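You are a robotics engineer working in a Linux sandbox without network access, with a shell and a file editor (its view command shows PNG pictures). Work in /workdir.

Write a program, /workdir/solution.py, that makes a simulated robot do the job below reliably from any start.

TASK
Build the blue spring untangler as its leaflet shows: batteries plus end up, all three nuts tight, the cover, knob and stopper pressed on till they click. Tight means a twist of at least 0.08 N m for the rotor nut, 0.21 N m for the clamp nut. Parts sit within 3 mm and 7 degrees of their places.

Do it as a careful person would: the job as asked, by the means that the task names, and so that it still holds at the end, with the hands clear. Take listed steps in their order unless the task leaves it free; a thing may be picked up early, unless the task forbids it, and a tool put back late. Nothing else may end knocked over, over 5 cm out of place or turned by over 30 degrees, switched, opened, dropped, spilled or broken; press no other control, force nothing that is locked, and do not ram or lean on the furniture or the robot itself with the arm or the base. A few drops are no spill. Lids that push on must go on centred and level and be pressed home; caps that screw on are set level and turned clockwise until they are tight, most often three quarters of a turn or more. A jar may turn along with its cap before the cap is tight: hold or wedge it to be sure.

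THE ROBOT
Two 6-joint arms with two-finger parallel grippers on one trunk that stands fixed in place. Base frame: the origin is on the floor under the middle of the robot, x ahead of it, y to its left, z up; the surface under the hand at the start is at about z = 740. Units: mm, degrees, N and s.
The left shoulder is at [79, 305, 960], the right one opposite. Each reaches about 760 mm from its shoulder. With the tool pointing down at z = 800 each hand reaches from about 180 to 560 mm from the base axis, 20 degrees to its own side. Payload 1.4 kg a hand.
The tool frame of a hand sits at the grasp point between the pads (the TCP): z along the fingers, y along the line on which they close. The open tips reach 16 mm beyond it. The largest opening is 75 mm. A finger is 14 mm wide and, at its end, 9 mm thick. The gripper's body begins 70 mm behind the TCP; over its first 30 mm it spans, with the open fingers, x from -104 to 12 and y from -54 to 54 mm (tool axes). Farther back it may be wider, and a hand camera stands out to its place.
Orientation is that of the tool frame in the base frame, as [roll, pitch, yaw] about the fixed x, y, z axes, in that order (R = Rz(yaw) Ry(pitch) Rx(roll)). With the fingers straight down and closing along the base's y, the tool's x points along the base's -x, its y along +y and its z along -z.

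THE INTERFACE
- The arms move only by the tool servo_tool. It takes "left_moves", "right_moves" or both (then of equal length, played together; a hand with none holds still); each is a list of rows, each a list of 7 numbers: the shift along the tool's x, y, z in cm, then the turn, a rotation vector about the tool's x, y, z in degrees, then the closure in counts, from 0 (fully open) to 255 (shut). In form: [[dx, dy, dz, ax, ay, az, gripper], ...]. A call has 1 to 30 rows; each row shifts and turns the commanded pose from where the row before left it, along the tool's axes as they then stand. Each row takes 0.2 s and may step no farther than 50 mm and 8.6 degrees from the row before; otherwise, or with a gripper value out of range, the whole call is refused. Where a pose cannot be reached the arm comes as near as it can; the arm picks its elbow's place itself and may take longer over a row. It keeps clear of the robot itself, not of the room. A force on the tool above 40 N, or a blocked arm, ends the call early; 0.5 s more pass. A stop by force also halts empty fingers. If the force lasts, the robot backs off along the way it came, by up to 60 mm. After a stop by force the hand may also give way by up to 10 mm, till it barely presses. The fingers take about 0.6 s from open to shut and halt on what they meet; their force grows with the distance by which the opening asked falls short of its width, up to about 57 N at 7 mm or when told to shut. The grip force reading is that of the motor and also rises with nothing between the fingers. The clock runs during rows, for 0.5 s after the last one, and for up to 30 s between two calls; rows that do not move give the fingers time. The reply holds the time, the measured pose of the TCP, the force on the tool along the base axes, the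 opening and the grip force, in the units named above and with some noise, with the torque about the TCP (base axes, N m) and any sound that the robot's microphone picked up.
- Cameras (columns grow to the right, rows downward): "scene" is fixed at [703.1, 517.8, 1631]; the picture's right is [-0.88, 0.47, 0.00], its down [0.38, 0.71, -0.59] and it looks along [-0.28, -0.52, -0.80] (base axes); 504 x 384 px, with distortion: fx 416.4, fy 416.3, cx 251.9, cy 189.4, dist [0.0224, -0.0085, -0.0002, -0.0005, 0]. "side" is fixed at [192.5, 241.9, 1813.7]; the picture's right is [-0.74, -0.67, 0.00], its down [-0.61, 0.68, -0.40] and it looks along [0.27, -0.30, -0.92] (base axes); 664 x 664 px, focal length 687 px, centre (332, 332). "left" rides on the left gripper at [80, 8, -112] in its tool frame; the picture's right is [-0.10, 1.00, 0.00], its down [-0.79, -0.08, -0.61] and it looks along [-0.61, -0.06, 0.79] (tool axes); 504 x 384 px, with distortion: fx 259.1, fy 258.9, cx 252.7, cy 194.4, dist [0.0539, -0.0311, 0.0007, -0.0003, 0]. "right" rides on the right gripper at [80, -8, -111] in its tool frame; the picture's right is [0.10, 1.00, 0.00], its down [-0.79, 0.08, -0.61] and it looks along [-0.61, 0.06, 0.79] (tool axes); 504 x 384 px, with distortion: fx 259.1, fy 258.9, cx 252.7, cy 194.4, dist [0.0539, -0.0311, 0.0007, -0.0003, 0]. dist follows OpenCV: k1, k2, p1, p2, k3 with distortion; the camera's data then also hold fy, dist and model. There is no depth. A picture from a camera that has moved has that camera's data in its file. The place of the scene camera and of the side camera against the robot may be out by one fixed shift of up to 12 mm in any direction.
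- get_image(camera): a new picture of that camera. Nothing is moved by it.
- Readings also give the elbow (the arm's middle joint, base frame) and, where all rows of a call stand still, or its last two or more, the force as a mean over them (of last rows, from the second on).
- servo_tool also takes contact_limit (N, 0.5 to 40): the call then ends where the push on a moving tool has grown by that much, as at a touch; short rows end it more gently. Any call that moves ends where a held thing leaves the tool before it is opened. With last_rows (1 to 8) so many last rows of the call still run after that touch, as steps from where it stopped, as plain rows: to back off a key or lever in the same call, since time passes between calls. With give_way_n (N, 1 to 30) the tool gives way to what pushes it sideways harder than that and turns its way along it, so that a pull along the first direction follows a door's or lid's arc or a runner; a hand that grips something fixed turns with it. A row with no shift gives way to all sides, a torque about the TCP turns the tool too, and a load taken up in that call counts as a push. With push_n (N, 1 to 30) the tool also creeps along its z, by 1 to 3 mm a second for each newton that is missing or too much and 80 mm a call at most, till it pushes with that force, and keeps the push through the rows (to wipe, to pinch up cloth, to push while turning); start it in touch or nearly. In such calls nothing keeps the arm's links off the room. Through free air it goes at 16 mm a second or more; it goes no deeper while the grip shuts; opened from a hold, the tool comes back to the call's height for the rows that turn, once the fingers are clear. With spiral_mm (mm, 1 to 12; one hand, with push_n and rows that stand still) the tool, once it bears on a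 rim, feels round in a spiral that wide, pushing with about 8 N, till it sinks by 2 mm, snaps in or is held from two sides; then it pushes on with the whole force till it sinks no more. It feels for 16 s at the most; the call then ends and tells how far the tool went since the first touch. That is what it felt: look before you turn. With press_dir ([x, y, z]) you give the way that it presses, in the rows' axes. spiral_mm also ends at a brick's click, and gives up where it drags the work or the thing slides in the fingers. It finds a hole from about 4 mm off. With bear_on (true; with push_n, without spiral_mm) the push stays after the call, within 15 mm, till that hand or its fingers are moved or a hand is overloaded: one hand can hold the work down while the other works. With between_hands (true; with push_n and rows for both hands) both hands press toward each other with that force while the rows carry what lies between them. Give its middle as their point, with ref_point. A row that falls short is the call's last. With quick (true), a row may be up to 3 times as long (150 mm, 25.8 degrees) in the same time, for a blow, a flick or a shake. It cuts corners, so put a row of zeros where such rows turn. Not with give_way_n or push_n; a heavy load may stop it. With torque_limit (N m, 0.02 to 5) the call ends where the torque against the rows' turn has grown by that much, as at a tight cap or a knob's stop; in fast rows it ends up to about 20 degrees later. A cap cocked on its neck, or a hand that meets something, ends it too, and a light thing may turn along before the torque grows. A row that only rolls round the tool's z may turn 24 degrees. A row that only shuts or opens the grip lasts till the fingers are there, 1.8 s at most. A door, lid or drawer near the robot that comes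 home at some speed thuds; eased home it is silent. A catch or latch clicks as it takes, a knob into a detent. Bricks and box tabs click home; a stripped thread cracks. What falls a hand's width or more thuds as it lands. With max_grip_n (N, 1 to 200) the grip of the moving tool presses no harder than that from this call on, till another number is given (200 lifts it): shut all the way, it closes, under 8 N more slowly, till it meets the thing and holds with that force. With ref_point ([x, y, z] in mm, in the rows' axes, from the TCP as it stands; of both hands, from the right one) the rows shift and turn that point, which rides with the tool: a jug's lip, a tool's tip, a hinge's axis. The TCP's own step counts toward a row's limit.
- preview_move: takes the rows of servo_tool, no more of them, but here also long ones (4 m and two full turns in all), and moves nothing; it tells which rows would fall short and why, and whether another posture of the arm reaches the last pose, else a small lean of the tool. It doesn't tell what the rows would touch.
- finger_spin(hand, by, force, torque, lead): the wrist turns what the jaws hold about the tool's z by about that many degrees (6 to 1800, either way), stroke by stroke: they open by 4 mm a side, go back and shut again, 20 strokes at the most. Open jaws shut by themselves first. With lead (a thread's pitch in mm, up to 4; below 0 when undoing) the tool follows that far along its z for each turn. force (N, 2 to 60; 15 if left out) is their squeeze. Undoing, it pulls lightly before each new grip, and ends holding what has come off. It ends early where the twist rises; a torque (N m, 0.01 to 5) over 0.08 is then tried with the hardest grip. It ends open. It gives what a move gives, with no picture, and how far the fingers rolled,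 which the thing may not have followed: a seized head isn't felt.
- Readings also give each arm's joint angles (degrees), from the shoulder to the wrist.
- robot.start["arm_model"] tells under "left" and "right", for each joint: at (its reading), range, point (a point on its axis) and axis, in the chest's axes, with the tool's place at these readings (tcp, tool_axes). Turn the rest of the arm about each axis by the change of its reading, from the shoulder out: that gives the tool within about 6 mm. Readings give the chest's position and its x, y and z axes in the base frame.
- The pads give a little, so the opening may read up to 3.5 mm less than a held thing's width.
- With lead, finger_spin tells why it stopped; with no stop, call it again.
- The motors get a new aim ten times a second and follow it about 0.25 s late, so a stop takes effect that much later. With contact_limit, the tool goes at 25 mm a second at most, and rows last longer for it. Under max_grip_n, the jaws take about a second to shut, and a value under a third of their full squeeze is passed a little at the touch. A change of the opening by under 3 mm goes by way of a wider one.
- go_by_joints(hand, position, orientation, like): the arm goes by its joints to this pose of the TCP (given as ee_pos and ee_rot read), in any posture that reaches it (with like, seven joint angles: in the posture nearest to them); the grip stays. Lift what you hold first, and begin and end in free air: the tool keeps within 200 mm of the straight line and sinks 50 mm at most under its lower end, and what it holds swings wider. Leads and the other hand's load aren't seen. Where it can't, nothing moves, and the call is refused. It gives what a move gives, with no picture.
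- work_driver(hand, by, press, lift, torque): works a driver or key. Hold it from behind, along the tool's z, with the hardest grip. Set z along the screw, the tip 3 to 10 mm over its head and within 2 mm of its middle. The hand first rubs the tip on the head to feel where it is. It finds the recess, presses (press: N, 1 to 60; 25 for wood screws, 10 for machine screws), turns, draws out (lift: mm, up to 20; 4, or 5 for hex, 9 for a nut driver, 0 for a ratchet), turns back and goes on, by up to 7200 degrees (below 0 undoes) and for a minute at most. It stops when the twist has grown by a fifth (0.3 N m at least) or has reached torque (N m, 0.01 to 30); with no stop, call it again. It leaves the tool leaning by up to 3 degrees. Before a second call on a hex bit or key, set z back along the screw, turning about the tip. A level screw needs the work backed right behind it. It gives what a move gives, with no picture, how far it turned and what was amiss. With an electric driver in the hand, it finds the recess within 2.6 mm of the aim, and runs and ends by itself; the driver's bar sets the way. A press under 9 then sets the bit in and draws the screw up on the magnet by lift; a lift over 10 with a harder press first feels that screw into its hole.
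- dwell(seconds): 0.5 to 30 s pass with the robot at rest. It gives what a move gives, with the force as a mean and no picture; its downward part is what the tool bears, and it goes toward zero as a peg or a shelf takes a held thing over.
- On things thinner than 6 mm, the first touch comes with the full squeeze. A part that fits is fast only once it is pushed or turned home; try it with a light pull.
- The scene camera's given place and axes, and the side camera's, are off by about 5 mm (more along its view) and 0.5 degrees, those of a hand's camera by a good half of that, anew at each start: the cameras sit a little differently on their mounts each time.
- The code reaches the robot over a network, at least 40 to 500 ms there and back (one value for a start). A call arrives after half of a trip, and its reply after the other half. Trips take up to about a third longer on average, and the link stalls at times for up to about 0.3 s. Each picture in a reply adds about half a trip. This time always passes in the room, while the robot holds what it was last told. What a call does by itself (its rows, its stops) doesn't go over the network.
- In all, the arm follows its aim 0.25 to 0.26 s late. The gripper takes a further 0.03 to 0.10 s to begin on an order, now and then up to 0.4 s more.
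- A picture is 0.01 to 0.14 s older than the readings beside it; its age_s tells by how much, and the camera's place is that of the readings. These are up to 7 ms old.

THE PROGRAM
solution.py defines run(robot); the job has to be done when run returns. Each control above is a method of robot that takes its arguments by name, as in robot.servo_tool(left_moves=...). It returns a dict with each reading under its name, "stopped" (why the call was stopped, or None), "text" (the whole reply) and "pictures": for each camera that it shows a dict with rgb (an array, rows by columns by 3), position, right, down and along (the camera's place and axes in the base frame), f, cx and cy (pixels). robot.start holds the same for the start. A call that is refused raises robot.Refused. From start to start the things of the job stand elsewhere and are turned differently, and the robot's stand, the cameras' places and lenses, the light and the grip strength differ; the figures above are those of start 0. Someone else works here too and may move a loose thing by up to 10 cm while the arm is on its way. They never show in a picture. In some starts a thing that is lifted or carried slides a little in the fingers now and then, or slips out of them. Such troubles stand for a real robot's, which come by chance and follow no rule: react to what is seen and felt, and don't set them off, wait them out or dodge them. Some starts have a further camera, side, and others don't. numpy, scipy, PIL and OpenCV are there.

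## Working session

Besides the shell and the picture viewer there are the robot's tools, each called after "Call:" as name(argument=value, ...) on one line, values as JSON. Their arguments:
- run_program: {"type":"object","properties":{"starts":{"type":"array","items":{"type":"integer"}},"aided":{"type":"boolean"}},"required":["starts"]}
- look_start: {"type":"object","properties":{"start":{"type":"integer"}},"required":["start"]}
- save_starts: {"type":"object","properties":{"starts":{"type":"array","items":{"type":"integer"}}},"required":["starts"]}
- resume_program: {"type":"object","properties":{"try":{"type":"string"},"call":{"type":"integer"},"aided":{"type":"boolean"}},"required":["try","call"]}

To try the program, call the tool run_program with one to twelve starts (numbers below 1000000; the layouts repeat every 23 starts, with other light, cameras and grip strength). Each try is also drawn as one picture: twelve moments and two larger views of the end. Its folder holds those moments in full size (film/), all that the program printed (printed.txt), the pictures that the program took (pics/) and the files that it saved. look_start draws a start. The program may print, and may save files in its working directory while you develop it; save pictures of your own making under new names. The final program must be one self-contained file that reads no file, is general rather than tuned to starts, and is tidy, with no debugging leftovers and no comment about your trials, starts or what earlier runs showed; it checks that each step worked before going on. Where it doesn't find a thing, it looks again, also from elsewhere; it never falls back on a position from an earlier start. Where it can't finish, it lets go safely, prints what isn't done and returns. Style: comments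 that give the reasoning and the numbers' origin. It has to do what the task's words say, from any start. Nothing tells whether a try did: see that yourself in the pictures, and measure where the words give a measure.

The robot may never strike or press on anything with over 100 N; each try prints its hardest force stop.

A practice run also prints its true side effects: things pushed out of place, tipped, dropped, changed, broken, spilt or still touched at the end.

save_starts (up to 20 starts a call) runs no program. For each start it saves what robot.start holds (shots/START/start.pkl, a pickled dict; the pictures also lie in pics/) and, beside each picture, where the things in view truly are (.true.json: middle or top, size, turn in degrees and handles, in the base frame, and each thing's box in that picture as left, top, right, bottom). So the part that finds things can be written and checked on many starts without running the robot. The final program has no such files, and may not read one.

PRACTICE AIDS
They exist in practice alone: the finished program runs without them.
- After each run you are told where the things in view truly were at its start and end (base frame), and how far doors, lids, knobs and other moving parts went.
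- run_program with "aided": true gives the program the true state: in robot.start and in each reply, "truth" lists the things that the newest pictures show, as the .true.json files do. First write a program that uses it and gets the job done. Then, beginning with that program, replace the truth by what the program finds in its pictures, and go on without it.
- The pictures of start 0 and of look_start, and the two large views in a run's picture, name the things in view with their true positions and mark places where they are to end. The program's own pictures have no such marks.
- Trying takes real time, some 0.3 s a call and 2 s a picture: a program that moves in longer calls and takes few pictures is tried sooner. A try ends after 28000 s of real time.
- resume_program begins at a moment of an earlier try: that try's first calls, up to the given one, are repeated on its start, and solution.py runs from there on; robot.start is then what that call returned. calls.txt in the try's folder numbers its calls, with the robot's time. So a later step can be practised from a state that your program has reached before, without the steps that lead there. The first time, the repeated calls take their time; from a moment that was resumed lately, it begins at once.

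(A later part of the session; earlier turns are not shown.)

```bash
cd /workdir && wc -l src/*.py && cat src/1_*.py src/2_*.py
```

```text
   184 src/1_geometry.py
   260 src/2_shapes.py
   201 src/3_vision.py
   252 src/4_arms.py
   443 src/5_planner.py
   314 src/6_workshop.py
   306 src/7_finding.py
   470 src/8_job.py
  2430 total
"""Build the spring untangler with two soft arms, guided by the two hand cameras.

The arms read their own pose some millimetres and degrees wrong, while the parts fit with about half a
millimetre to spare. So whatever matters is measured in pictures: shapes of the base, the parts and the
fingers are laid on the edges that a camera sees, and one Kalman filter keeps what that tells about the
arms and the part in hand. One hand works; the other looks on from the side, which gives the depth that
the working hand's camera lacks. Units: mm, degrees, N. Poses are 4 x 4 matrices in the robot's base frame.
"""
import contextlib
import copy
import math

import cv2
import numpy as np
from scipy.spatial import cKDTree
from scipy.spatial.transform import Rotation

TABLE = 740.0


class Setback(Exception):
    """Something did not go as planned; the step is to be taken up anew from what can be seen."""


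class Slip(Setback):
    """The robot has felt a held thing move in the fingers."""


class Hopeless(Exception):
    """The job can't be finished."""


# ---------------------------------------------------------------- poses

def spin(axis, degrees):
    a, i, j = np.radians(degrees), (axis + 1) % 3, (axis + 2) % 3
    T = np.zeros(np.shape(a) + (4, 4))
    T[..., axis, axis] = T[..., 3, 3] = 1
    T[..., i, i] = T[..., j, j] = np.cos(a)
    T[..., j, i], T[..., i, j] = np.sin(a), -np.sin(a)
    return T


def Rx(degrees):
    return spin(0, degrees)


def Ry(degrees):
    return spin(1, degrees)


def Rz(degrees):
    return spin(2, degrees)


def shift(x, y, z):
    return pose(np.eye(3), (x, y, z))


def up(z):
    return shift(0, 0, z)


def pose(R, p):
    T = np.eye(4)
    T[:3, :3], T[:3, 3] = R, p
    return T


def inv(T):
    return pose(T[:3, :3].T, -T[:3, :3].T @ T[:3, 3])


def move(T, P):
    return np.asarray(P) @ T[:3, :3].T + T[:3, 3]


def twist(x):
    """Pose from a shift (mm) and a rotation vector (rad)."""
    return pose(cv2.Rodrigues(np.array(x[3:], float))[0], x[:3])


def untwist(T):
    return np.concatenate([T[:3, 3], cv2.Rodrigues(T[:3, :3])[0][:, 0]])


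def adjoint(T):
    """Takes a twist from the frame T to the frame that T is given in."""
    R = T[:3, :3]
    return np.block([[R, np.cross(T[:3, 3], R.T).T], [np.zeros((3, 3)), R]])


def spread(mm, degrees):
    """Covariance of a twist whose six errors are independent."""
    return np.diag(np.r_[np.ones(3) * mm, np.radians(np.ones(3) * degrees)] ** 2)


def norm(v):
    return np.linalg.norm(v, axis=-1)


def unit(v):
    return v / (norm(v)[..., None] + 1e-12)


def wrap(degrees, period=360):
    return (degrees + period / 2) % period - period / 2


def bearing(v):
    return math.degrees(math.atan2(v[1], v[0]))


def lean(T):
    """Angle between the pose's z and the vertical."""
    return math.degrees(math.acos(np.clip(T[2, 2], -1, 1)))


# ---------------------------------------------------------------- the arm's links
# Lengths and ranges are those of robot.start["arm_model"]. The six joints that move are, in this order:
# shoulder yaw, shoulder pitch, elbow, wrist pitch, wrist side tilt, roll.

DOWN = Ry(180)
UPPER_ARM, FOREARM = 264.0, math.hypot(245, 60)
STRAIGHT = math.degrees(math.atan2(60, 245))
BENT = 19  # with the elbow any straighter the arm stays short of its aim, and its friction reads as a large force
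LOWEST = np.array([-148, -88, STRAIGHT, -88, -88, -118])
HIGHEST = np.array([148, 118, 175, 88, 88, 118])
AXES = (2, 1, 1, 1, 0, 2)
LINKS = (np.eye(4), shift(20, 0, 0), up(264) @ Ry(-90), shift(245, 0, 60) @ Ry(-90), up(-74), np.eye(4))
TOOL = shift(-44, 0, -166.3) @ DOWN


def shoulder(side):
    """side is 1 for the left arm and -1 for the right."""
    return np.array([60.0, 300.0 * side, 960.0])


def chain(side, q):
    """Frames of the six joints and of the tool."""
    frames = [shift(*shoulder(side))]
    for link, axis, angle in zip(LINKS, AXES, q):
        frames.append(frames[-1] @ link @ spin(axis, angle))
    return frames[1:] + [frames[-1] @ TOOL]


def forward(side, q):
    return chain(side, q)[-1]


def backward(side, T, least=1):
    """Joint angles (elbow up) for one tool pose or a stack of them.

    An arm that is too short by up to 10 mm points at the pose with its elbow bent by least degrees; beyond that, NaN.
    """
    F = T @ inv(TOOL)
    W = F[..., :3, 3] - shoulder(side)
    yaw = np.degrees(np.arctan2(W[..., 1], W[..., 0]))
    M = Rz(-yaw) @ F
    pitch = np.arctan2(M[..., 0, 2], M[..., 2, 2])
    r, z = norm(W[..., :2]) - 20 + 74 * np.sin(pitch), W[..., 2] + 74 * np.cos(pitch)
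    c = (r * r + z * z - UPPER_ARM ** 2 - FOREARM ** 2) / (2 * UPPER_ARM * FOREARM)
    c = np.where((c > -1) & (c < 1.075), np.minimum(c, math.cos(math.radians(least))), np.nan)
    bend = np.arccos(c)
    upper = np.degrees(np.arctan2(r, z) - np.arctan2(FOREARM * np.sin(bend), UPPER_ARM + FOREARM * c))
    elbow = np.degrees(bend) + STRAIGHT
    return np.stack([yaw, upper, elbow, 180 + np.degrees(pitch) - upper - elbow,
                     -np.degrees(np.arcsin(np.clip(M[..., 1, 2], -1, 1))),
                     np.degrees(np.arctan2(M[..., 1, 0], M[..., 1, 1]))], -1)


def jacobian(side, q, point):
    """Shift of a point that rides with the tool (mm) and turn of the tool (rad) per radian of each joint."""
    frames = chain(side, q)
    axes = np.array([F[:3, axis] for F, axis in zip(frames, AXES)])
    return np.vstack([np.cross(axes, point - np.array(frames)[:6, :3, 3]).T, axes.T])


def strain(q):
    """Cost of a posture: infinite beyond the joints' ends, and rising near them and as the elbow straightens."""
    room = np.minimum(q - LOWEST, HIGHEST - q)
    cost = ((np.maximum([12, 12, 45, 12, 25, 25] - room, 0) / [6, 6, 15, 6, 12, 12]) ** 2).sum(-1)
    cost += (np.maximum(BENT + 14 - room[..., 2], 0) / 4) ** 2
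    return np.where((room > [3, 3, BENT + 2, 3, 3, 3]).all(-1), cost + (q[..., 4] / 60) ** 2, np.inf)


# ---------------------------------------------------------------- meshes

class Mesh:
    """Triangles (for what hides what), edges (for what shows in a picture) and points (for what is in the way).

    A piece is (corners, triangles) or (corners, triangles, tone); tone is its brightness against the
    other pieces: 0 where that can't be told, as on bright steel, and -1 where only the outline is known.
    """

    def __init__(self, *pieces):
        first = np.cumsum([0] + [len(p[0]) for p in pieces])
        self.V = np.vstack([p[0] for p in pieces])
        F = np.vstack([p[1] + n for p, n in zip(pieces, first)])
        tone = np.concatenate([np.full(len(p[1]), p[2] if len(p) > 2 else 1.0) for p in pieces])
        N = np.cross(self.V[F[:, 1]] - self.V[F[:, 0]], self.V[F[:, 2]] - self.V[F[:, 0]])
        real = norm(N) > 1e-6
        self.F, self.N, self.tone, self.stuff = F[real], unit(N[real]), tone[real], np.zeros(real.sum(), int)
        sides = {}
        for k, (a, b, c) in enumerate(self.F.tolist()):
            for pair in ((a, b), (b, c), (c, a)):
                sides.setdefault(tuple(sorted(pair)), []).append(k)
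        E = np.array([pair + tuple(faces) for pair, faces in sides.items() if len(faces) == 2])
        bend = (self.N[E[:, 2]] * self.N[E[:, 3]]).sum(1)
        self.E, self.crease = E[bend < 0.99995], bend[bend < 0.99995] < 0.6

    def at(self, T):
        other = copy.copy(self)
        other.V, other.N = move(T, self.V), self.N @ T[:3, :3].T
        return other

    def __add__(self, other):
        both, v, f = copy.copy(self), len(self.V), len(self.F)
        for name, offset in dict(V=0, F=v, N=0, tone=0, stuff=self.stuff.max() + 1, E=[v, v, f, f]).items():
            setattr(both, name, np.concatenate([getattr(self, name), getattr(other, name) + offset]))
        both.crease = np.concatenate([self.crease, other.crease])
        return both

    def points(self, step):
        """Points on the surface about step apart; corners and edges come first, so thinning keeps them."""
        A, B = self.V[self.E[:, 0]], self.V[self.E[:, 1]]
        tri, rng = self.V[self.F], np.random.default_rng(0)
        area = norm(np.cross(tri[:, 1] - tri[:, 0], tri[:, 2] - tri[:, 0])) / 2
        e = rng.choice(len(A), int(3 * norm(B - A).sum() / step), p=norm(B - A) / norm(B - A).sum())
        f = rng.choice(len(tri), int(4 * area.sum() / step ** 2), p=area / area.sum())
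        P = np.vstack([self.V, A[e] + (B - A)[e] * rng.random((len(e), 1)),
                       np.einsum('ni,nij->nj', rng.dirichlet([1, 1, 1], len(f)), tri[f])])
        return P[np.unique(np.floor(P / step) @ [1, 1e3, 1e6], return_index=True)[1]]


def loft(rings, closed=True, tube=False):
    """Skin over rings that run anticlockwise, from the bottom up the outside."""
    m, n, F = len(rings), len(rings[0]), []
    for i in range(m if tube else m - 1):
        for j in range(n if closed else n - 1):
            a, b, c, d = i * n + j, i * n + (j + 1) % n, (i + 1) % m * n + (j + 1) % n, (i + 1) % m * n + j
            F += [(a, b, c), (a, c, d)]
    if not tube:
        for j in range(1, n - 1):
            F += [(0, j + 1, j), ((m - 1) * n, (m - 1) * n + j, (m - 1) * n + j + 1)]
    elif not closed:
        for i in range(1, m - 1):
            F += [(0, i * n, (i + 1) * n), (n - 1, (i + 2) * n - 1, (i + 1) * n - 1)]
    return np.vstack(rings).astype(float), np.array(F)


def lathe(profile, at=(0, 0), tube=False, n=32, arc=None):
    """A profile of (radius, height) turned about an upright axis."""
    a = np.radians(np.linspace(*arc, n) if arc else np.arange(n) * 360 / n)
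    rings = [np.c_[at[0] + r * np.cos(a), at[1] + r * np.sin(a), np.full(n, z)] for r, z in profile]
    return loft(rings, not arc, tube)


def block(x0, x1, y0, y1, profile, corner=0.0, tube=False):
    """A rectangle swept along a profile of (inset, height), with round corners if asked."""
    rings = []
    for inset, z in profile:
        r = max(corner - inset, 0.05) if corner else 0.0
        rings.append([(x - sx * (inset + r) + r * math.cos(a), y - sy * (inset + r) + r * math.sin(a), z)
                      for k, (x, y, sx, sy) in enumerate(((x1, y1, 1, 1), (x0, y1, -1, 1),
                                                          (x0, y0, -1, -1), (x1, y0, 1, -1)))
                      for a in (np.radians(90 * k + np.linspace(0, 90, 4)) if corner else [0.0])])
    return loft(rings, True, tube)


def box(x0, x1, y0, y1, z0, z1):
    return block(x0, x1, y0, y1, [(0, z0), (0, z1)])


def soft_box(x0, x1, y0, y1, z0, z1, radius):
    """A box whose upright and upper edges are rounded."""
    top = [(radius * (1 - math.cos(a)), z1 - radius * (1 - math.sin(a))) for a in np.radians([0, 30, 60, 90])]
    return block(x0, x1, y0, y1, [(0, z0)] + top, radius)


def frame(x, y, a, b, z0, z1, wall):
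    """A wall round a rectangle of half sides a and b, with a 1 mm lead-in."""
    return block(x - a, x + a, y - b, y + b, [(0, z0), (0, z1), (wall - 1, z1), (wall, z1 - 1), (wall, z0)], tube=True)


def rod(radius, z0, z1, at=(0, 0), n=16):
    return lathe([(radius, z0), (radius, z1 - 0.8), (radius - 0.8, z1)], at, n=n)


def ring(outer, inner, z0, z1, at=(0, 0), n=32, arc=None):
    return lathe([(outer, z0), (outer, z1), (inner + 0.6, z1), (inner, z1 - 0.6), (inner, z0)], at, True, n, arc)


def toned(tone, piece):
    return piece + (tone,)


def placed(T, piece):
    return move(T, piece[0]), piece[1]


# ---------------------------------------------------------------- the kit
# All sizes were measured by fitting these shapes to pictures of the kit. The base's frame lies on the
# table under the rotor's shaft, with x toward the leaflet; a part's frame lies in the middle of its
# underside and is turned like the base's once the part is in.

CELLS, KNOB, CUP, CHUTE, POST, SOCKET = (4.4, 102.3), (-81.5, 94.2), -90.2, -49.0, 45.0, 16.0
DECK, HOUSING = 10.0, 55.9

BASE = Mesh(soft_box(-118, 44.7, -65.8, 132.4, 0, DECK, 1.5),
            soft_box(-59.4, 37.4, -58, 58, DECK, HOUSING, 4.1),
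            soft_box(-104.2, -58, 70.2, 119.8, DECK, 28.5, 4.9),
            toned(0, rod(2.6, 28.5, 37.9, KNOB, 12)),
            block(-32.4, 41.2, 81.5, 123.3, [(0, DECK), (0, 35.6), (4.5, 35.6), (4.5, DECK)], tube=True),
            toned(0.35, frame(*CELLS, 32.3, 16.4, DECK, 42.7, 2.6)),
            toned(0.35, box(2.9, 5.9, 89.8, 115, DECK, 42.2)),
            frame(CUP, 0, 24.7, 26.7, DECK, 14.8, 3.4),
            frame(CHUTE, 0, 8.5, 11.6, HOUSING, 63.2, 3.5),
            toned(0, rod(3.8, HOUSING, 141.9, (0, POST))),
            toned(0, rod(3.8, HOUSING, 141.9, (0, -POST))),
            toned(0, block(-3.8, 3.8, -5.4, 5.4, [(0, HOUSING), (0, 73.7), (1, 74.7)])),
            toned(0, rod(2.8, 74.7, 86.8, n=12)),
            ring(31.9, 27.3, HOUSING, 63.5, n=28, arc=(-150, 150)))

# What else stands on the bench, in the base's frame: the bench top, the stretch of it where the parts
# lie, the parts' wooden tray, and (drawn large) the twine, the spools and the next kit.
BENCH, AREA, TRAY = (-262, 300, -430, 420), (-275, 240, -415, 435), (-193, -59, -250, -106)
TRAY_TOP = 9.0
FURNITURE = Mesh(box(*TRAY, 0, TRAY_TOP + 1), lathe([(58, 0), (58, 60)], (258, 338), n=16),
                 box(230, 320, -520, -205, 0, 90), box(-140, 110, -600, -440, 0, 130))
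LEAFLET, LEAFLET_PLACE = Mesh(placed(Ry(22), box(0, 4, -205, 205, 0, 330))), shift(118, 35, 0)


class Kind:
    """A sort of part: its shape, its colour, and how it may be held and may lie.

    fold: how many turns about z leave it the same (0: all). zone: the heights between which pads find a hold.
    floor: the fingers stay above this. widths: how wide it is for each heading of the hand (degrees from the
    part's x) that finds a hold; one number if all do. rests: how it may lie besides standing; rare: how it may
    after a fall. flat: how far from its middle a flat side still gives a hold. wall: an open end is held by its
    wall, this far from the middle. bare: above this height it is bare metal.
    """

    def __init__(self, name, colour, fold, zone, floor, widths, rests, *pieces, rare=(), flat=0, wall=0, bare=99):
        self.name, self.colour, self.fold, self.zone, self.floor = name, colour, fold, zone, floor
        self.widths = widths if isinstance(widths, dict) else dict.fromkeys(range(0, 360, 10), widths)
        self.mesh, self.flat, self.wall, self.bare = Mesh(*pieces), flat, wall, bare
        self.points = self.mesh.points(3)
        self.height, self.radius = self.mesh.V[:, 2].max(), norm(self.mesh.V[:, :2]).max()
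        self.middle = np.array([0, 0, self.height / 2])
        self.rests = [self.resting(R) for R in (np.eye(4),) + rests + rare]
        self.usual = self.rests[:1 + len(rests)]

    def painted(self, T):
        """Which faces show the kind's colour; the upright faces of steel mirror the table."""
        return self.mesh.N @ T[2, :3] > 0.5 if self.colour == 'steel' else self.mesh.V[self.mesh.F, 2].min(1) < self.bare

    def resting(self, R):
        """The part turned by R, with its middle over the origin and its lowest point level with that."""
        x, y, _ = move(R, self.middle)
        return shift(-x, -y, -move(R, self.mesh.V)[:, 2].min()) @ R


def oblong(across_y, across_x):
    return {0: across_y, 90: across_x, 180: across_y, 270: across_x}


SIDE, OVER = Ry(90), Ry(180)
SLOPE = shift(-0.7, 0, 13.2) @ Ry(-6.2)
CELL = Kind('battery', 'green', 0, (33, 47), 35, 25.2, (SIDE,),
            toned(0.5, lathe([(11.8, 0), (12.6, 0.8), (12.6, 37.2)])),
            rod(12.62, 37.2, 48.3, n=32), lathe([(3.2, 48.3), (3.2, 50)], n=12), rare=(OVER,), bare=37)
DIAL = Kind('speed knob', 'yellow', 0, (3, 15.5), 3, 25.6, (SIDE,),
            lathe([(12.7, 0), (12.7, 15.8), (11.2, 17.3)]))
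COVER = Kind('battery cover', 'dark', 2, (6, 26), 8, {0: 39.8, 180: 39.8}, (Rx(90),),
             box(-36.5, 36.5, -19.9, 19.9, 0, 27.3), flat=28)
SPACER = Kind('spacer', 'yellow', 0, (1, 9.5), 2, 23.6, (),
              ring(11.7, 7.2, 0, 9.9))
ROTOR = Kind('rotor', 'light', 2, (1, 8.5), 2, 45.5, (),
             toned(0, lathe([(22.75, 0), (22.75, 8.9)], n=48)), box(-4.1, 4.1, -5.4, 5.4, 8.9, 8.95),
             *[toned(0, ring(7.1, 4.4, 8.9, 15.8, (0, y), 20)) for y in (SOCKET, -SOCKET)])
ROTOR_NUT = Kind('rotor nut', 'steel', 0, (8, 17.5), 10, 17.8, (SIDE,),
                 toned(0.7, lathe([(6.3, 0), (6.3, 7.6)], n=20)), ring(8.9, 2.6, 7.6, 18, n=24), rare=(OVER,))
PEG = Kind('peg', 'red', 0, (21, 31), 20.5, 8.4, (SIDE,),
           lathe([(3.1, 0), (4.15, 1.1), (4.15, 31), (3.1, 32.1)], n=20))
BIN = Kind('cup', 'purple', 2, (16, 35), 14, oblong(46, 42), (SIDE, Rx(90)),
           block(-21, 21, -23, 23, [(0, 0), (0, 36.5), (2.9, 36.5), (2.9, 2)], 5.3, True),
           box(-18, 18, -20, 20, 0, 2), rare=(OVER,), flat=10)
DRUM = Kind('drum', 'yellow', 1, (38, 58), 38, 54, (),
            lathe([(27, 0), (27, 59.6), (23.5, 59.6), (23.5, 0)], tube=True, n=48), box(-32, -23.5, -12.5, 12.5, 0, 6.3),
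            toned(0, lathe([(27.05, 18.4), (27.05, 35.5), (23.45, 35.5), (23.45, 18.4)], tube=True, n=9, arc=(151, 209))))
SLIDE = Kind('chute', 'steel', 1, (14, 25), 13, oblong(26.3, 44), (Rx(69), Rx(-69)),
             placed(SLOPE, box(-21.5, 21.5, -13.2, -9.8, 0, 12)), placed(SLOPE, box(-21.5, 21.5, 9.8, 13.2, 0, 12)),
             placed(SLOPE, box(-21.5, 21.5, -9.8, 9.8, 0, 1.7)), box(-4.8, 4.8, -8.1, 8.1, 0, 14),
             rare=(Ry(-32.2), Ry(44.3), OVER), wall=11.5)
PLATE = Kind('plate', 'light', 2, (1, 8.5), 2, 56, (),
             ring(28, 10, 0, 8.9, n=48), ring(11.2, 4, 0, 8.9, (0, POST), 24), ring(11.2, 4, 0, 8.9, (0, -POST), 24),
             box(-9.2, 9.2, 24, 39, 0, 8.9), box(-9.2, 9.2, -39, -24, 0, 8.9))
CLAMP_NUT = Kind('clamp nut', 'dark', 0, (5, 16.3), 4, 28, (SIDE,),
                 lathe([(9, 0), (9, 4.6)], n=24), lathe([(13.5, 4.6), (13.5, 16.7)]),
                 toned(0.3, lathe([(3.85, 16.7), (3.85, 16.75)], n=16)), rare=(OVER,))
HOPPER = Kind('hopper', 'red', 0, (32.5, 41.5), 26, 46.7, (Ry(68),),
              lathe([(8.6, 0), (9.5, 1), (9.5, 7.8), (13.4, 7.8), (13.4, 12), (12.4, 12), (23.35, 32), (23.35, 42),
                     (20.2, 42), (20.2, 32), (6.6, 12), (6.6, 0)], tube=True, n=40), rare=(OVER,))
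STOPPER = Kind('stopper', 'dark', 0, (14, 25), 11, 14.8, (),
               lathe([(19.6, 0), (19.6, 6)]), lathe([(23.5, 6), (23.5, 9)], n=48), lathe([(6.4, 9), (7.6, 25.3)], n=24))
# the box under the knob, by which the base can be pulled
HANDLE = Kind('base', None, 2, (3, 16), 3, oblong(49.6, 46.2), (), box(-23.1, 23.1, -24.8, 24.8, 0, 18.5))
HANDLE_PLACE = shift(-81.1, 95, DECK)


# ---------------------------------------------------------------- the hand
# A finger's cross sections as the hand's camera shows them: (z, front x, back x, thickness), in the tool's frame.

FINGER = ((-56, 9.7, -77, 22.8), (-35, 6.6, -44.3, 16.9), (-12, 6.9, -26.3, 7), (7, 6.2, -13.3, 4), (16.1, 5.9, -6.8, 2.5))
FINGERS = [Mesh(toned(-1, loft([np.array([(a, s * 0.4, z), (a, s * (0.4 + t), z), (b, s * (0.4 + t / 2), z), (b, s * 0.4, z)])[::s]
                                for z, a, b, t in FINGER]))) for s in (1, -1)]
PALM = Mesh(box(-104, 12, -56, 56, -100, -56), lathe([(32, -200), (32, -100)], (-44, 0), n=10),
            box(12, 92, -20, 20, -125, -98))
# To the touch the hand is larger than it looks. Felt out with a rod, a finger is a stair of boxes; then come
# the body, the motor and the camera. Each is (x0, x1, y0, y1, z0, z1), a finger's with y counted from its pad.
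STAIR = np.array([(-7, 7, 0, 9, 4, 16), (-31, 7, 0, 11.5, -14.5, 4), (-52, 7, 0, 17.5, -34.5, -14.5), (-81, 10, 0, 25, -54, -34.5)])
BODY = np.array([(-112, 12, -56, 56, -100, -54), (-76, -12, -32, 32, -200, -100), (12, 92, -20, 20, -124, -100)])
# the forearm and the wrist, drawn large, in the frames of the elbow and the wrist's pitch
FOREARM_MESH, WRIST_MESH = Mesh(box(0, 290, -42, 42, 15, 100)), Mesh(box(-50, 50, -55, 55, -110, 40))
# the robot's own slab under the shoulders, as the fixed cameras show it
SLAB = Mesh(box(100, 184, -435, 435, 838, 884))
# besides the tips, these can be lowest
HAND_CORNERS = np.array([(x0, y, z1) for x0, *_, z1 in STAIR[1:] for y in (-45, 45)] + list(Mesh(*[box(*b) for b in BODY]).V))


def fingers(width):
    return FINGERS[0].at(shift(0, width / 2, 0)) + FINGERS[1].at(shift(0, -width / 2, 0))


def hand_gap(P, width, opening):
    """Distance to the nearest of the points P (tool frame) from a hand that opens from width to opening; negative inside."""
    P, least = P[(np.abs(P - [-10, 0, -92]) < [130, 95, 140]).all(1)], 30.0
    P[:, 1] = np.abs(P[:, 1])
    for solid in np.vstack([STAIR + np.array([0, 0, width, opening, 0, 0]) / 2, BODY]):
        gaps = np.maximum(solid[::2] - P, P - solid[1::2])
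        gaps = gaps[gaps.max(1) < least]
        least = (norm(np.maximum(gaps, 0)) + np.minimum(gaps.max(1), 0)).min(initial=least)
    return least
```

```bash
cd /workdir && cat src/3_*.py
```

```text
# ---------------------------------------------------------------- laying shapes on pictures

def camera_pose(picture):
    u, _, v = np.linalg.svd(np.c_[picture['right'], picture['down'], picture['along']])
    return pose(u @ v, picture['position'])


class View:
    """One picture with its lens. T is the camera's pose; hidden marks the pixels that are not to be used."""

    def __init__(self, picture):
        self.rgb, self.T = picture['rgb'], camera_pose(picture)
        self.f = np.array([picture['f'], picture.get('fy', picture['f'])])
        self.c = np.array([picture['cx'], picture['cy']])
        self.dist = np.array(picture.get('dist', np.zeros(5)), float)
        self.size = np.array(self.rgb.shape[1::-1])
        self.hidden = np.zeros(self.rgb.shape[:2], np.uint8)
        # the root evens out edges in light and in shade; differences of hue count double
        root = np.sqrt(cv2.GaussianBlur(self.rgb.astype(np.float32), (0, 0), 0.55) + 8) * 12
        grey = root.mean(2, keepdims=True)
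        self.img = grey * 0.7 + (root - grey) * 1.6

    def pixel(self, P):
        """Pixels of points given in the camera's frame."""
        depth = np.maximum(P[..., 2], 1.0)
        x, y = P[..., 0] / depth, P[..., 1] / depth
        k1, k2, p1, p2, k3 = self.dist
        r = np.minimum(x * x + y * y, 2.0)
        g = 1 + r * (k1 + r * (k2 + r * k3))
        return np.stack([x * g + 2 * p1 * x * y + p2 * (r + 2 * x * x),
                         y * g + p1 * (r + 2 * y * y) + 2 * p2 * x * y], -1) * self.f + self.c

    def rays(self, uv):
        """Directions in the camera's frame through pixels."""
        uv = np.atleast_2d(uv).astype(float)
        d = np.c_[(uv - self.c) / self.f, np.ones(len(uv))]
        for _ in range(3):
            d[:, :2] += (uv - self.pixel(d * 100)) / self.f
        return d

    def on_plane(self, uv, z):
        d = self.rays(uv) @ self.T[:3, :3].T
        return self.T[:3, 3] + d * ((z - self.T[2, 3]) / np.minimum(d[:, 2], -1e-3))[:, None]

    def free(self, uv):
        u, v = np.clip(uv + 0.5, 0, self.size - 1).astype(int).T
        return ((uv > 2) & (uv < self.size - 3)).all(1) & (self.hidden[v, u] == 0)

    def outline(self, mesh, grow=0, values=1):
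        """Mask of a mesh given in the camera's frame, grown by so many pixels; each face may have its own value."""
        mask, values, depth = np.zeros_like(self.hidden), np.ones(len(mesh.F), int) * values, mesh.V[mesh.F, 2]
        corners = np.clip(self.pixel(mesh.V) * 16, -1e5, 1e5).round().astype(np.int32)[mesh.F]
        faces = np.flatnonzero(((mesh.N * mesh.V[mesh.F[:, 0]]).sum(1) < 0) & (depth > 5).all(1))
        for k in faces[np.argsort(-depth[faces].mean(1))]:
            cv2.fillConvexPoly(mask, corners[k], int(values[k]), 8, 4)
        return cv2.dilate(mask, cv2.getStructuringElement(cv2.MORPH_ELLIPSE, (2 * grow + 1,) * 2)) if grow else mask


def sample(img, uv):
    uv = uv.astype(np.float32)
    return cv2.remap(img, uv[..., 0], uv[..., 1], cv2.INTER_LINEAR, borderMode=cv2.BORDER_REPLICATE)


class Scene:
    """The triangles of a mesh (camera frame) that face the camera, ready for rays."""

    def __init__(self, mesh):
        tri = mesh.V[mesh.F]
        self.faces = np.flatnonzero(((mesh.N * tri[:, 0]).sum(1) < 0) & (tri[..., 2] > 5).all(1))
        tri, self.N = tri[self.faces], mesh.N[self.faces]
        self.offset, flat = (self.N * tri[:, 0]).sum(1), tri[..., :2] / tri[..., 2:]
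        self.low, self.high = flat.min(1), flat.max(1)
        self.sides = np.cross(tri, np.roll(tri, -1, 1)).transpose(1, 2, 0).astype(np.float32)

    def cast(self, P):
        """For rays through the points P: the first face met (-1: none) and how far along that is (1: at P)."""
        face, far, flat = np.full(len(P), -1), np.full(len(P), np.inf), P[:, :2] / P[:, 2:]
        for rows in np.array_split(np.argsort(flat[:, 0]), 1 + len(P) // 150) if len(P) else ():
            near = np.flatnonzero(((self.high > flat[rows].min(0)) & (self.low < flat[rows].max(0))).all(1))
            i, k = np.nonzero((P[rows].astype(np.float32) @ self.sides[..., near] <= 0).all(0))
            i, k = rows[i], near[k]
            t = self.offset[k] / np.minimum((P[i] * self.N[k]).sum(1), -1e-9)
            order = np.argsort(-t)
            face[i[order]], far[i[order]] = self.faces[k[order]], t[order]
        return face, far


class Edges:
    """The points on a mesh's edges that the camera sees, with the brighter side where that is known.

    T is the mesh's pose in the camera's frame, others a Scene of what else is there, step the spacing in pixels.
    """

    def __init__(self, view, mesh, T, others=None, step=3.0):
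        seen = mesh.at(T)
        front = (seen.N * seen.V[seen.F[:, 0]]).sum(1) < 0
        left, right = front[mesh.E[:, 2]], front[mesh.E[:, 3]]
        A, B = seen.V[mesh.E[(left != right) | (left & right & mesh.crease), :2].T]
        length = np.minimum(norm(view.pixel(A) - view.pixel(B)), 600) * (np.minimum(A[:, 2], B[:, 2]) > 20)
        at = np.arange(step / 2, length.sum(), step)
        k = np.searchsorted(np.cumsum(length), at)
        C = B[k] + (A - B)[k] * ((np.cumsum(length)[k] - at) / length[k])[:, None]
        own, ok = Scene(seen), view.free(view.pixel(C))
        ok[ok] = (1 - own.cast(C[ok])[1]) * norm(C[ok]) < 0.6
        C = C[ok]
        self.P, self.along = move(inv(T), C), unit((B - A)[k[ok]] @ T[:3, :3])
        uv, n, _ = self.frame(view, T)

        def beside(pixels):
            return view.rays(np.vstack([uv + pixels * n, uv - pixels * n])) * np.tile(C[:, 2:], (2, 1))

        # light comes from above: a level face is about twice as bright as an upright one of the same stuff
        face = own.cast(beside(0.7))[0].reshape(2, -1)
        level = seen.N[face] @ view.T[2, :3]
        a, b = mesh.tone[face] * (0.5 + 0.5 * np.clip(level, -0.4, 1))
        inner = (face >= 0).all(0) & (mesh.stuff[face[0]] == mesh.stuff[face[1]])
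        clear = np.abs(a - b) > 0.2 * np.maximum(a, b)
        self.sign = np.sign(a - b) * (inner & clear & (a * b > 0))
        self.weight = np.select([~inner, a < 0, a * b == 0, clear, level.max(0) > 0.9], [1, 0, 0.6, 1, 0], 0.3)
        if others:
            # close beside something that stands in front, it is that thing's edge that would be found
            self.weight *= ((1 - others.cast(beside(1.8))[1].reshape(2, -1)) * C[:, 2] < 2.5).all(0)
        self.__dict__ = {name: column[self.weight > 0] for name, column in vars(self).items()}

    def frame(self, view, T):
        """Pixels, the edges' normals in the picture, and the shift along them per mm of the mesh's axes."""
        C = move(T, self.P)
        uv = view.pixel(C)
        G = np.stack([view.pixel(C + 0.1 * axis) - uv for axis in T[:3, :3].T], 2) * 10
        n = unit(np.einsum('nij,nj->ni', G, self.along))[:, ::-1] * [-1, 1]
        return uv, n, np.einsum('ni,nij->nj', n, G)

    def peaks(self, view, uv, n, reach):
        """Along each normal: the offsets (px) of the sharpest changes of colour, and their strengths."""
        s = np.arange(-reach - 1, reach + 1.01, 0.5)
        line = uv[:, None] + s[None, :, None] * n[:, None]
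        profile = sum(sample(view.img, line + k * (n[:, None, ::-1] * [1, -1])) for k in (-1.2, 0, 1.2)) / 3
        step = profile[:, 2:] - profile[:, :-2]
        g = norm(step) * (step.sum(2) * self.sign[:, None] >= 0)
        a, b, c = g[:, :-2], g[:, 1:-1], g[:, 2:]
        peak = (b > a) & (b >= c)
        return s[2:-2] + 0.25 * (a - c) / np.minimum(a - 2 * b + c, -1e-6) * peak, b * peak


class Fit:
    """The pose T of a mesh in the camera's frame that lays its edges on the picture's.

    expected and doubt (a covariance) say where it should be; the search begins at start, sigmas pixels wide.
    H is the information that the picture gave, count the number of edge points, share the part of them that
    found an edge, and proof that share with weak edges counting less.
    """

    def __init__(self, view, mesh, expected, doubt, others=None, start=None, sigmas=(3, 2, 1.2, 0.7), step=3.0):
        self.T, self.H = expected if start is None else start, np.zeros((6, 6))
        self.share = self.proof = self.count = 0
        prior = np.linalg.inv(doubt)
        for turn, sigma in enumerate(sigmas):
            if turn % 2 == 0:
                edges = Edges(view, mesh, self.T, others, step)
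            if len(edges.P) < 8:
                return
            uv, n, G = edges.frame(view, self.T)
            where, power = edges.peaks(view, uv, n, math.ceil(2.5 * sigma))
            like = power ** 2 / (power ** 2 + 25) * np.sqrt(power / 10)
            J, gap, x = np.c_[G, np.cross(edges.P, G)], untwist(inv(expected) @ self.T), np.zeros(6)
            for k in range(5):
                miss = where - (J @ x)[:, None]
                w = like * np.exp(-0.5 * (miss / (sigma * (1 - 0.08 * k))) ** 2)
                mass = w.sum(1)
                # neighbouring points err together, hence one pixel for each and not the 0.3 that they scatter
                weight = mass / (mass + 0.3) * edges.weight * step / 3 / max(sigma, 1.0)
                H = J.T @ (J * weight[:, None])
                x += np.linalg.solve(H + prior, J.T @ (weight * (w * miss).sum(1) / (mass + 1e-9)) - prior @ (gap + x))
            self.T = self.T @ twist(x)
        found = (power * (np.abs(miss) < 0.9)).max(1)
        self.H, self.count = H, len(found)
        self.share = np.average(found > 2.5, weights=edges.weight)
        self.proof = np.average(found ** 2 / (found ** 2 + 16), weights=edges.weight)


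def best_shift(view, mesh, T, reach, others=None):
    """The pose T as seen with the camera turned (by up to reach px) so that most edges lie on edges of their direction."""
    edges = Edges(view, mesh, T, others, 4.0)
    if len(edges.P) < 8:
        return T
    if not hasattr(view, 'steep'):
        soft = cv2.GaussianBlur(view.img, (0, 0), 0.8)
        gx, gy = cv2.Sobel(soft, -1, 1, 0, scale=0.125), cv2.Sobel(soft, -1, 0, 1, scale=0.125)
        g = [norm(gx * math.cos(a) + gy * math.sin(a)) for a in np.arange(8) * math.pi / 8]
        g = [np.maximum(g[k] - g[k - 4], 0) for k in range(8)]
        view.steep = np.array([cv2.GaussianBlur(x / (x + 4) * (view.hidden == 0), (0, 0), 1.0) for x in g], np.float32)
    uv, n, _ = edges.frame(view, T)
    padded, side = np.pad(view.steep, ((0, 0), (reach, reach), (reach, reach))), 2 * reach + 1
    score = np.zeros((side, side), np.float32)
    for k, (u, v) in zip(np.round(np.arctan2(n[:, 1], n[:, 0]) / (math.pi / 8)).astype(int) % 8, uv.round().astype(int)):
        score += padded[k, v:v + side, u:u + side]
    v, u = np.unravel_index(np.argmax(score), score.shape)
    a, b = unit(view.rays([uv.mean(0), uv.mean(0) + (u - reach, v - reach)]))
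    return twist(np.r_[0, 0, 0, np.cross(a, b)]) @ T
```

```bash
cd /workdir && cat src/4_*.py
```

```text
# ---------------------------------------------------------------- what is believed

class Estimate:
    """A pose T, and how its twist depends (J) on the errors of the belief."""

    def __init__(self, T, J):
        self.T, self.J = T, J

    def __matmul__(self, other):
        T, J = (other.T, other.J) if isinstance(other, Estimate) else (other, 0)
        return Estimate(self.T @ T, adjoint(inv(T)) @ self.J + J)

    def inv(self):
        return Estimate(inv(self.T), -adjoint(self.T) @ self.J)


class Belief:
    """A Kalman filter over named values, each of them a pose or six angles."""

    def __init__(self, *names):
        self.rows = {name: slice(6 * k, 6 * k + 6) for k, name in enumerate(names)}
        self.value, self.P = dict.fromkeys(names, np.eye(4)), np.zeros((6 * len(names),) * 2)

    def __getitem__(self, name):
        return Estimate(self.value[name], np.eye(len(self.P))[self.rows[name]])

    def base(self):
        return self.value['base']

    def blur(self, name, doubt, keep=1.0):
        rows = self.rows[name]
        self.P[rows] *= keep
        self.P[:, rows] *= keep
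        self.P[rows, rows] += doubt

    def reset(self, name, value, doubt):
        self.value[name] = value
        self.blur(name, doubt, 0.0)

    def doubt(self, estimate):
        return estimate.J @ self.P @ estimate.J.T

    def learn(self, predict, fit, doubt):
        """Take in a fit that began from predict() with this doubt; large corrections need a second pass."""
        J, done = predict().J, np.zeros(len(self.P))
        gain = self.P @ J.T @ np.linalg.inv(doubt)
        for _ in range(3):
            change = gain @ (untwist(inv(predict().T) @ fit.T) + J @ done) - done
            done += change
            for name, rows in self.rows.items():
                old = self.value[name]
                self.value[name] = old + np.degrees(change[rows]) if old.ndim == 1 else old @ twist(change[rows])
        self.P -= self.P @ J.T @ np.linalg.solve(np.eye(6) + fit.H @ doubt, fit.H @ J @ self.P)
        self.P = (self.P + self.P.T) / 2


# ---------------------------------------------------------------- an arm

class Arm:
    """Moves one arm by its joints. q are the joint angles as read, aim the pose last asked for.

    The joints are springs with friction; STIFFNESS (N mm per radian) and STICK (degrees that a joint stays behind)
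    were measured on the robot. Shaking the aim to and fro by a little more than STICK frees them.
    The belief holds the arm's errors: it reads its joints wrong by fixed offsets, its camera sits a little off
    on the hand (mount), and what is left over (play) changes as the arm moves.
    """

    STIFFNESS = np.array([80e3, 80e3, 80e3, 10e3, 10e3, 10e3])
    STICK = np.array([0.26, 0.82, -0.55, 0.6, 0.55, 0.45])
    DYING = (1.8, 1.8, 1.7, 1.6, 1.5, 1.35, 1.2, 1.05, 0)
    PLAY = spread(0.8, 0.25)
    FINGER = Mesh(*[box(*b) for b in STAIR]).points(11)
    CLOUDS = (FINGER, FINGER * [1, -1, 1], Mesh(*[box(*b) for b in BODY]).points(18), FOREARM_MESH.points(35), WRIST_MESH.points(30))

    def __init__(self, robot, belief, hand):
        self.robot, self.belief, self.hand, self.side = robot, belief, hand, 1 if hand == 'left' else -1
        self.opening, self.squeeze, self.aim, self.sag, self.q, self.heard = 75, 200, None, np.zeros(6), None, ''
        self.note(robot.start)
        self.lens = inv(self.reading(robot.start)) @ camera_pose(robot.start['pictures'][hand])
        belief.reset((hand, 'offsets'), np.zeros(6), np.diag(np.radians([1, 1, 1, 2.5, 2.5, 2.5]) ** 2))
        belief.reset((hand, 'mount'), np.eye(4), spread(3, 0.35))
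        belief.reset((hand, 'play'), np.eye(4), self.PLAY)

    def reading(self, reply):
        return pose(Rotation.from_euler('xyz', reply[self.hand + '_ee_rot'], degrees=True).as_matrix(), reply[self.hand + '_ee_pos'])

    def note(self, reply):
        self.reply, self.width = reply, reply[self.hand + '_width']
        self.heard += str(reply.get('heard') or '')
        self.arrive(self.reading(reply))

    def clicked(self):
        return 'snap' in self.heard or 'click' in self.heard

    def arrive(self, T):
        """What was known of the play fades over about 120 mm or 25 degrees; the shoulder's yaw has backlash besides."""
        q = backward(self.side, T)
        if np.isnan(q).any():
            return
        if self.q is not None:
            step, name = untwist(inv(forward(self.side, self.q)) @ T), (self.hand, 'play')
            keep = math.exp(-norm(step[:3]) / 120 - math.degrees(norm(step[3:])) / 25)
            slack = self.tool().J[:, self.belief.rows[self.hand, 'offsets']][:, 0] * math.radians(min(abs(q[0] - self.q[0]), 0.15))
            self.belief.value[name] = twist(keep * untwist(self.belief.value[name]))
            self.belief.blur(name, (1 - keep ** 2) * self.PLAY + np.outer(slack, slack), keep)
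        self.q = q

    def tool(self, q=None):
        """Where the tool truly is, now or at the reading q."""
        offsets = self.belief[self.hand, 'offsets']
        true = (self.q if q is None else q) + offsets.T
        T = forward(self.side, true)
        J = np.kron(np.eye(2), T[:3, :3].T) @ jacobian(self.side, true, T[:3, 3])
        return Estimate(T, J @ offsets.J) @ self.belief[self.hand, 'play']

    def camera(self, q=None):
        return self.tool(q) @ self.lens @ self.belief[self.hand, 'mount']

    def joints(self, T):
        """The readings at which the tool truly has the pose (or poses) T."""
        return backward(self.side, T @ inv(self.belief.value[self.hand, 'play']), BENT) - self.belief.value[self.hand, 'offsets']

    def frames(self, q):
        frames = chain(self.side, q + self.belief.value[self.hand, 'offsets'])
        return frames[-1] @ self.belief.value[self.hand, 'play'], frames[2], frames[3]

    def mesh(self, q=None):
        tool, elbow, wrist = self.frames(self.q if q is None else q)
        return (fingers(self.width) + PALM).at(tool) + FOREARM_MESH.at(elbow) + WRIST_MESH.at(wrist)

    def points(self, q=None):
        tool, elbow, wrist = self.frames(self.q if q is None else q)
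        jaw = shift(0, self.width / 2, 0)
        return np.vstack([move(T, cloud) for T, cloud in zip((tool @ jaw, tool @ inv(jaw), tool, elbow, wrist), self.CLOUDS)])

    def view(self):
        view = View(self.robot.get_image(camera=self.hand)['pictures'][self.hand])
        self.arrive(view.T @ inv(self.lens))
        view.arm, view.q, view.T = self, self.q, self.camera().T
        return view

    def take_aim(self):
        """Set the aim to where the arm is. Rows count from it; it is not known after a stop, and drifts over many rows."""
        q, s, T = self.q, self.side, forward(self.side, self.q)
        with contextlib.suppress(self.robot.Refused):
            self.note(self.robot.go_by_joints(
                hand=self.hand, position=T[:3, 3].tolist(), like=[-s * q[0], q[1], 0, q[2], q[3], 90 + s * q[4], s * q[5]],
                orientation=Rotation.from_matrix(T[:3, :3]).as_euler('xyz', degrees=True).tolist()))
        self.aim = forward(self.side, self.q) if self.reply.get('stopped') else T

    def begin(self, opening):
        """A fresh start with an empty hand, whose fingers go to this opening with the next move."""
        self.opening, self.aim, self.sag = opening, None, np.zeros(6)

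    def send(self, way, pace=1.0, **options):
        """Aim at these joint angles in turn, a row or more for each; pace 1 is 40 mm or 8 degrees a row."""
        if self.aim is None:
            self.take_aim()
        aims, last = [], backward(self.side, self.aim)
        for q in way:
            far = max(norm(jacobian(self.side, x, forward(self.side, x)[:3, 3])[:3] @ np.radians(q - last)) for x in (last, q))
            turn = max(norm(jacobian(self.side, x, 0)[3:] @ (q - last)) for x in (last, q))
            n = max(math.ceil(max(far / 40, turn / 8.2, np.abs(q - last).max() / 10) / pace), 1)
            aims += [forward(self.side, last + (q - last) * k / n) for k in range(1, n + 1)]
            last = q
        steps = [untwist(inv(a) @ b) for a, b in zip([self.aim] + aims, aims)]
        rows = [np.r_[x[:3] / 10, np.degrees(x[3:])].round(5).tolist() + [round(255 * max(1 - self.opening / 75, 0))] for x in steps]
        for first in range(0, len(rows), 30):
            self.note(self.robot.servo_tool(**{self.hand + '_moves': rows[first:first + 30]}, max_grip_n=self.squeeze, **options))
            trouble = self.reply['stopped'] or 'would meet' in self.reply['text'] and 'it would meet the robot'
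            if trouble:
                self.aim = None
                raise (Slip if 'left the tool' in trouble else Setback)(f'the {self.hand} arm was stopped: {trouble}')
            self.aim = aims[:first + 30][-1]

    def shaken(self, way, strengths):
        """The shoulder's friction grows with its load, by about a third from a middling to a full reach."""
        stick = self.STICK * [1, np.clip(0.7 + way[-1][1] / 80, 0.8, 1.35), 1, 1, 1, 1]
        return [q + stick * strength * (-1) ** k for k, (q, strength) in enumerate(zip(way, strengths))]

    def miss(self, q, upright=0.4):
        """How far the tool is from where it would be at the reading q (mm); height counts by the factor upright."""
        return norm((forward(self.side, q) - forward(self.side, self.q))[:3, 3] * [1, 1, upright])

    def settle(self, q, within, via=(), pace=1.0, upright=0.4):
        """Come to rest at the reading q, in free air.

        Each try scatters by 0.7 mm sideways and up to 3 mm in height; the mean of what is missing, as under a
        part's weight, is added to the aim.
        """
        for attempt in range(4):
            self.send([x + self.sag for x in list(via) + self.shaken([q] * 9, self.DYING)], pace)
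            via, self.sag = (), np.clip(self.sag + (q - self.q) / (2 + attempt / 2), -1.2, 1.2)
            if self.miss(q, upright) < within * (1 + attempt / 6):
                return
        if self.miss(q) > within + 4:
            self.aim = None
            raise Setback(f'the {self.hand} arm stays {self.miss(q):.0f} mm from where it is sent')

    def line(self, T, step=8.0):
        """Readings along the straight way from here to the tool pose T."""
        here = self.tool().T
        x = untwist(inv(here) @ T)
        n = math.ceil(max(norm(x[:3]), 150 * norm(x[3:])) / step + 1e-6)
        way = self.joints(np.array([here @ twist(x * k / n) for k in range(1, n + 1)]))
        if not np.isfinite(way).all():
            raise Setback('out of reach')
        return way

    def glide(self, T, within, step=8.0, upright=0.4):
        """Straight to the tool pose T, shaking on the way so that friction doesn't bend the line."""
        way = self.line(T, step)
        self.settle(way[-1], within, self.shaken(way, [1.4] * (len(way) - 1)), upright=upright)

    def grip(self, opening, squeeze=200, then=()):
        """Move the fingers while the arm stands still; then it may go on along a way."""
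        self.opening, self.squeeze = opening, squeeze
        if self.aim is None:
            self.take_aim()
        self.send([backward(self.side, self.aim), *then])

    def straining(self, q, point, direction=(0, 0, -1)):
        """How far the aim must lie beyond the posture q for each newton of a push at this point."""
        return np.degrees(direction @ jacobian(self.side, q, point)[:3] / self.STIFFNESS)

    def bear(self, T, point, forces, radii=0.0, wiggle=0.0):
        """Go straight down to the tool pose T, then push down at the point with these forces, a row for each.

        Meanwhile the aim circles at these radii, and turns to and fro about the point by wiggle degrees for
        each mm of them. An aim that simply lay deeper would push the part outward as well.
        """
        turn, radii = np.arange(len(forces)) * 0.75, radii * np.ones(len(forces))
        round_ = self.joints(np.array([shift(*point + [r * math.cos(a), r * math.sin(a), 0]) @ Rz(wiggle * r * math.sin(0.6 * a))
                                       @ shift(*-point) @ T for r, a in zip(radii, turn)]))
        way = np.vstack([self.line(T, 4), round_ + np.outer(forces, self.straining(self.q, point))])
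        if not np.isfinite(way).all():
            raise Setback('out of reach')
        self.send(self.shaken(way + self.sag, [1.4] * (len(way) - 1) + [0]), 0.9)

    def pull(self, way):
        """Drag what the hand holds along this straight way; the pull grows by a newton whenever it stalls."""
        start, ahead, gone, force = self.tool().T, unit(way), 0, 1
        while gone < norm(way) - 3:
            if force > 20:
                raise Setback('the base does not slide')
            q = self.joints(shift(*ahead * min(gone + 4, norm(way))) @ start)
            self.send(self.shaken([q + force * self.straining(q, start[:3, 3], ahead)] * 5, (1.5, 1.4, 1.2, 1.05, 0)))
            before, gone = gone, (self.tool().T - start)[:3, 3] @ ahead
            force += gone - before < 1.5
        self.send([self.q])
```

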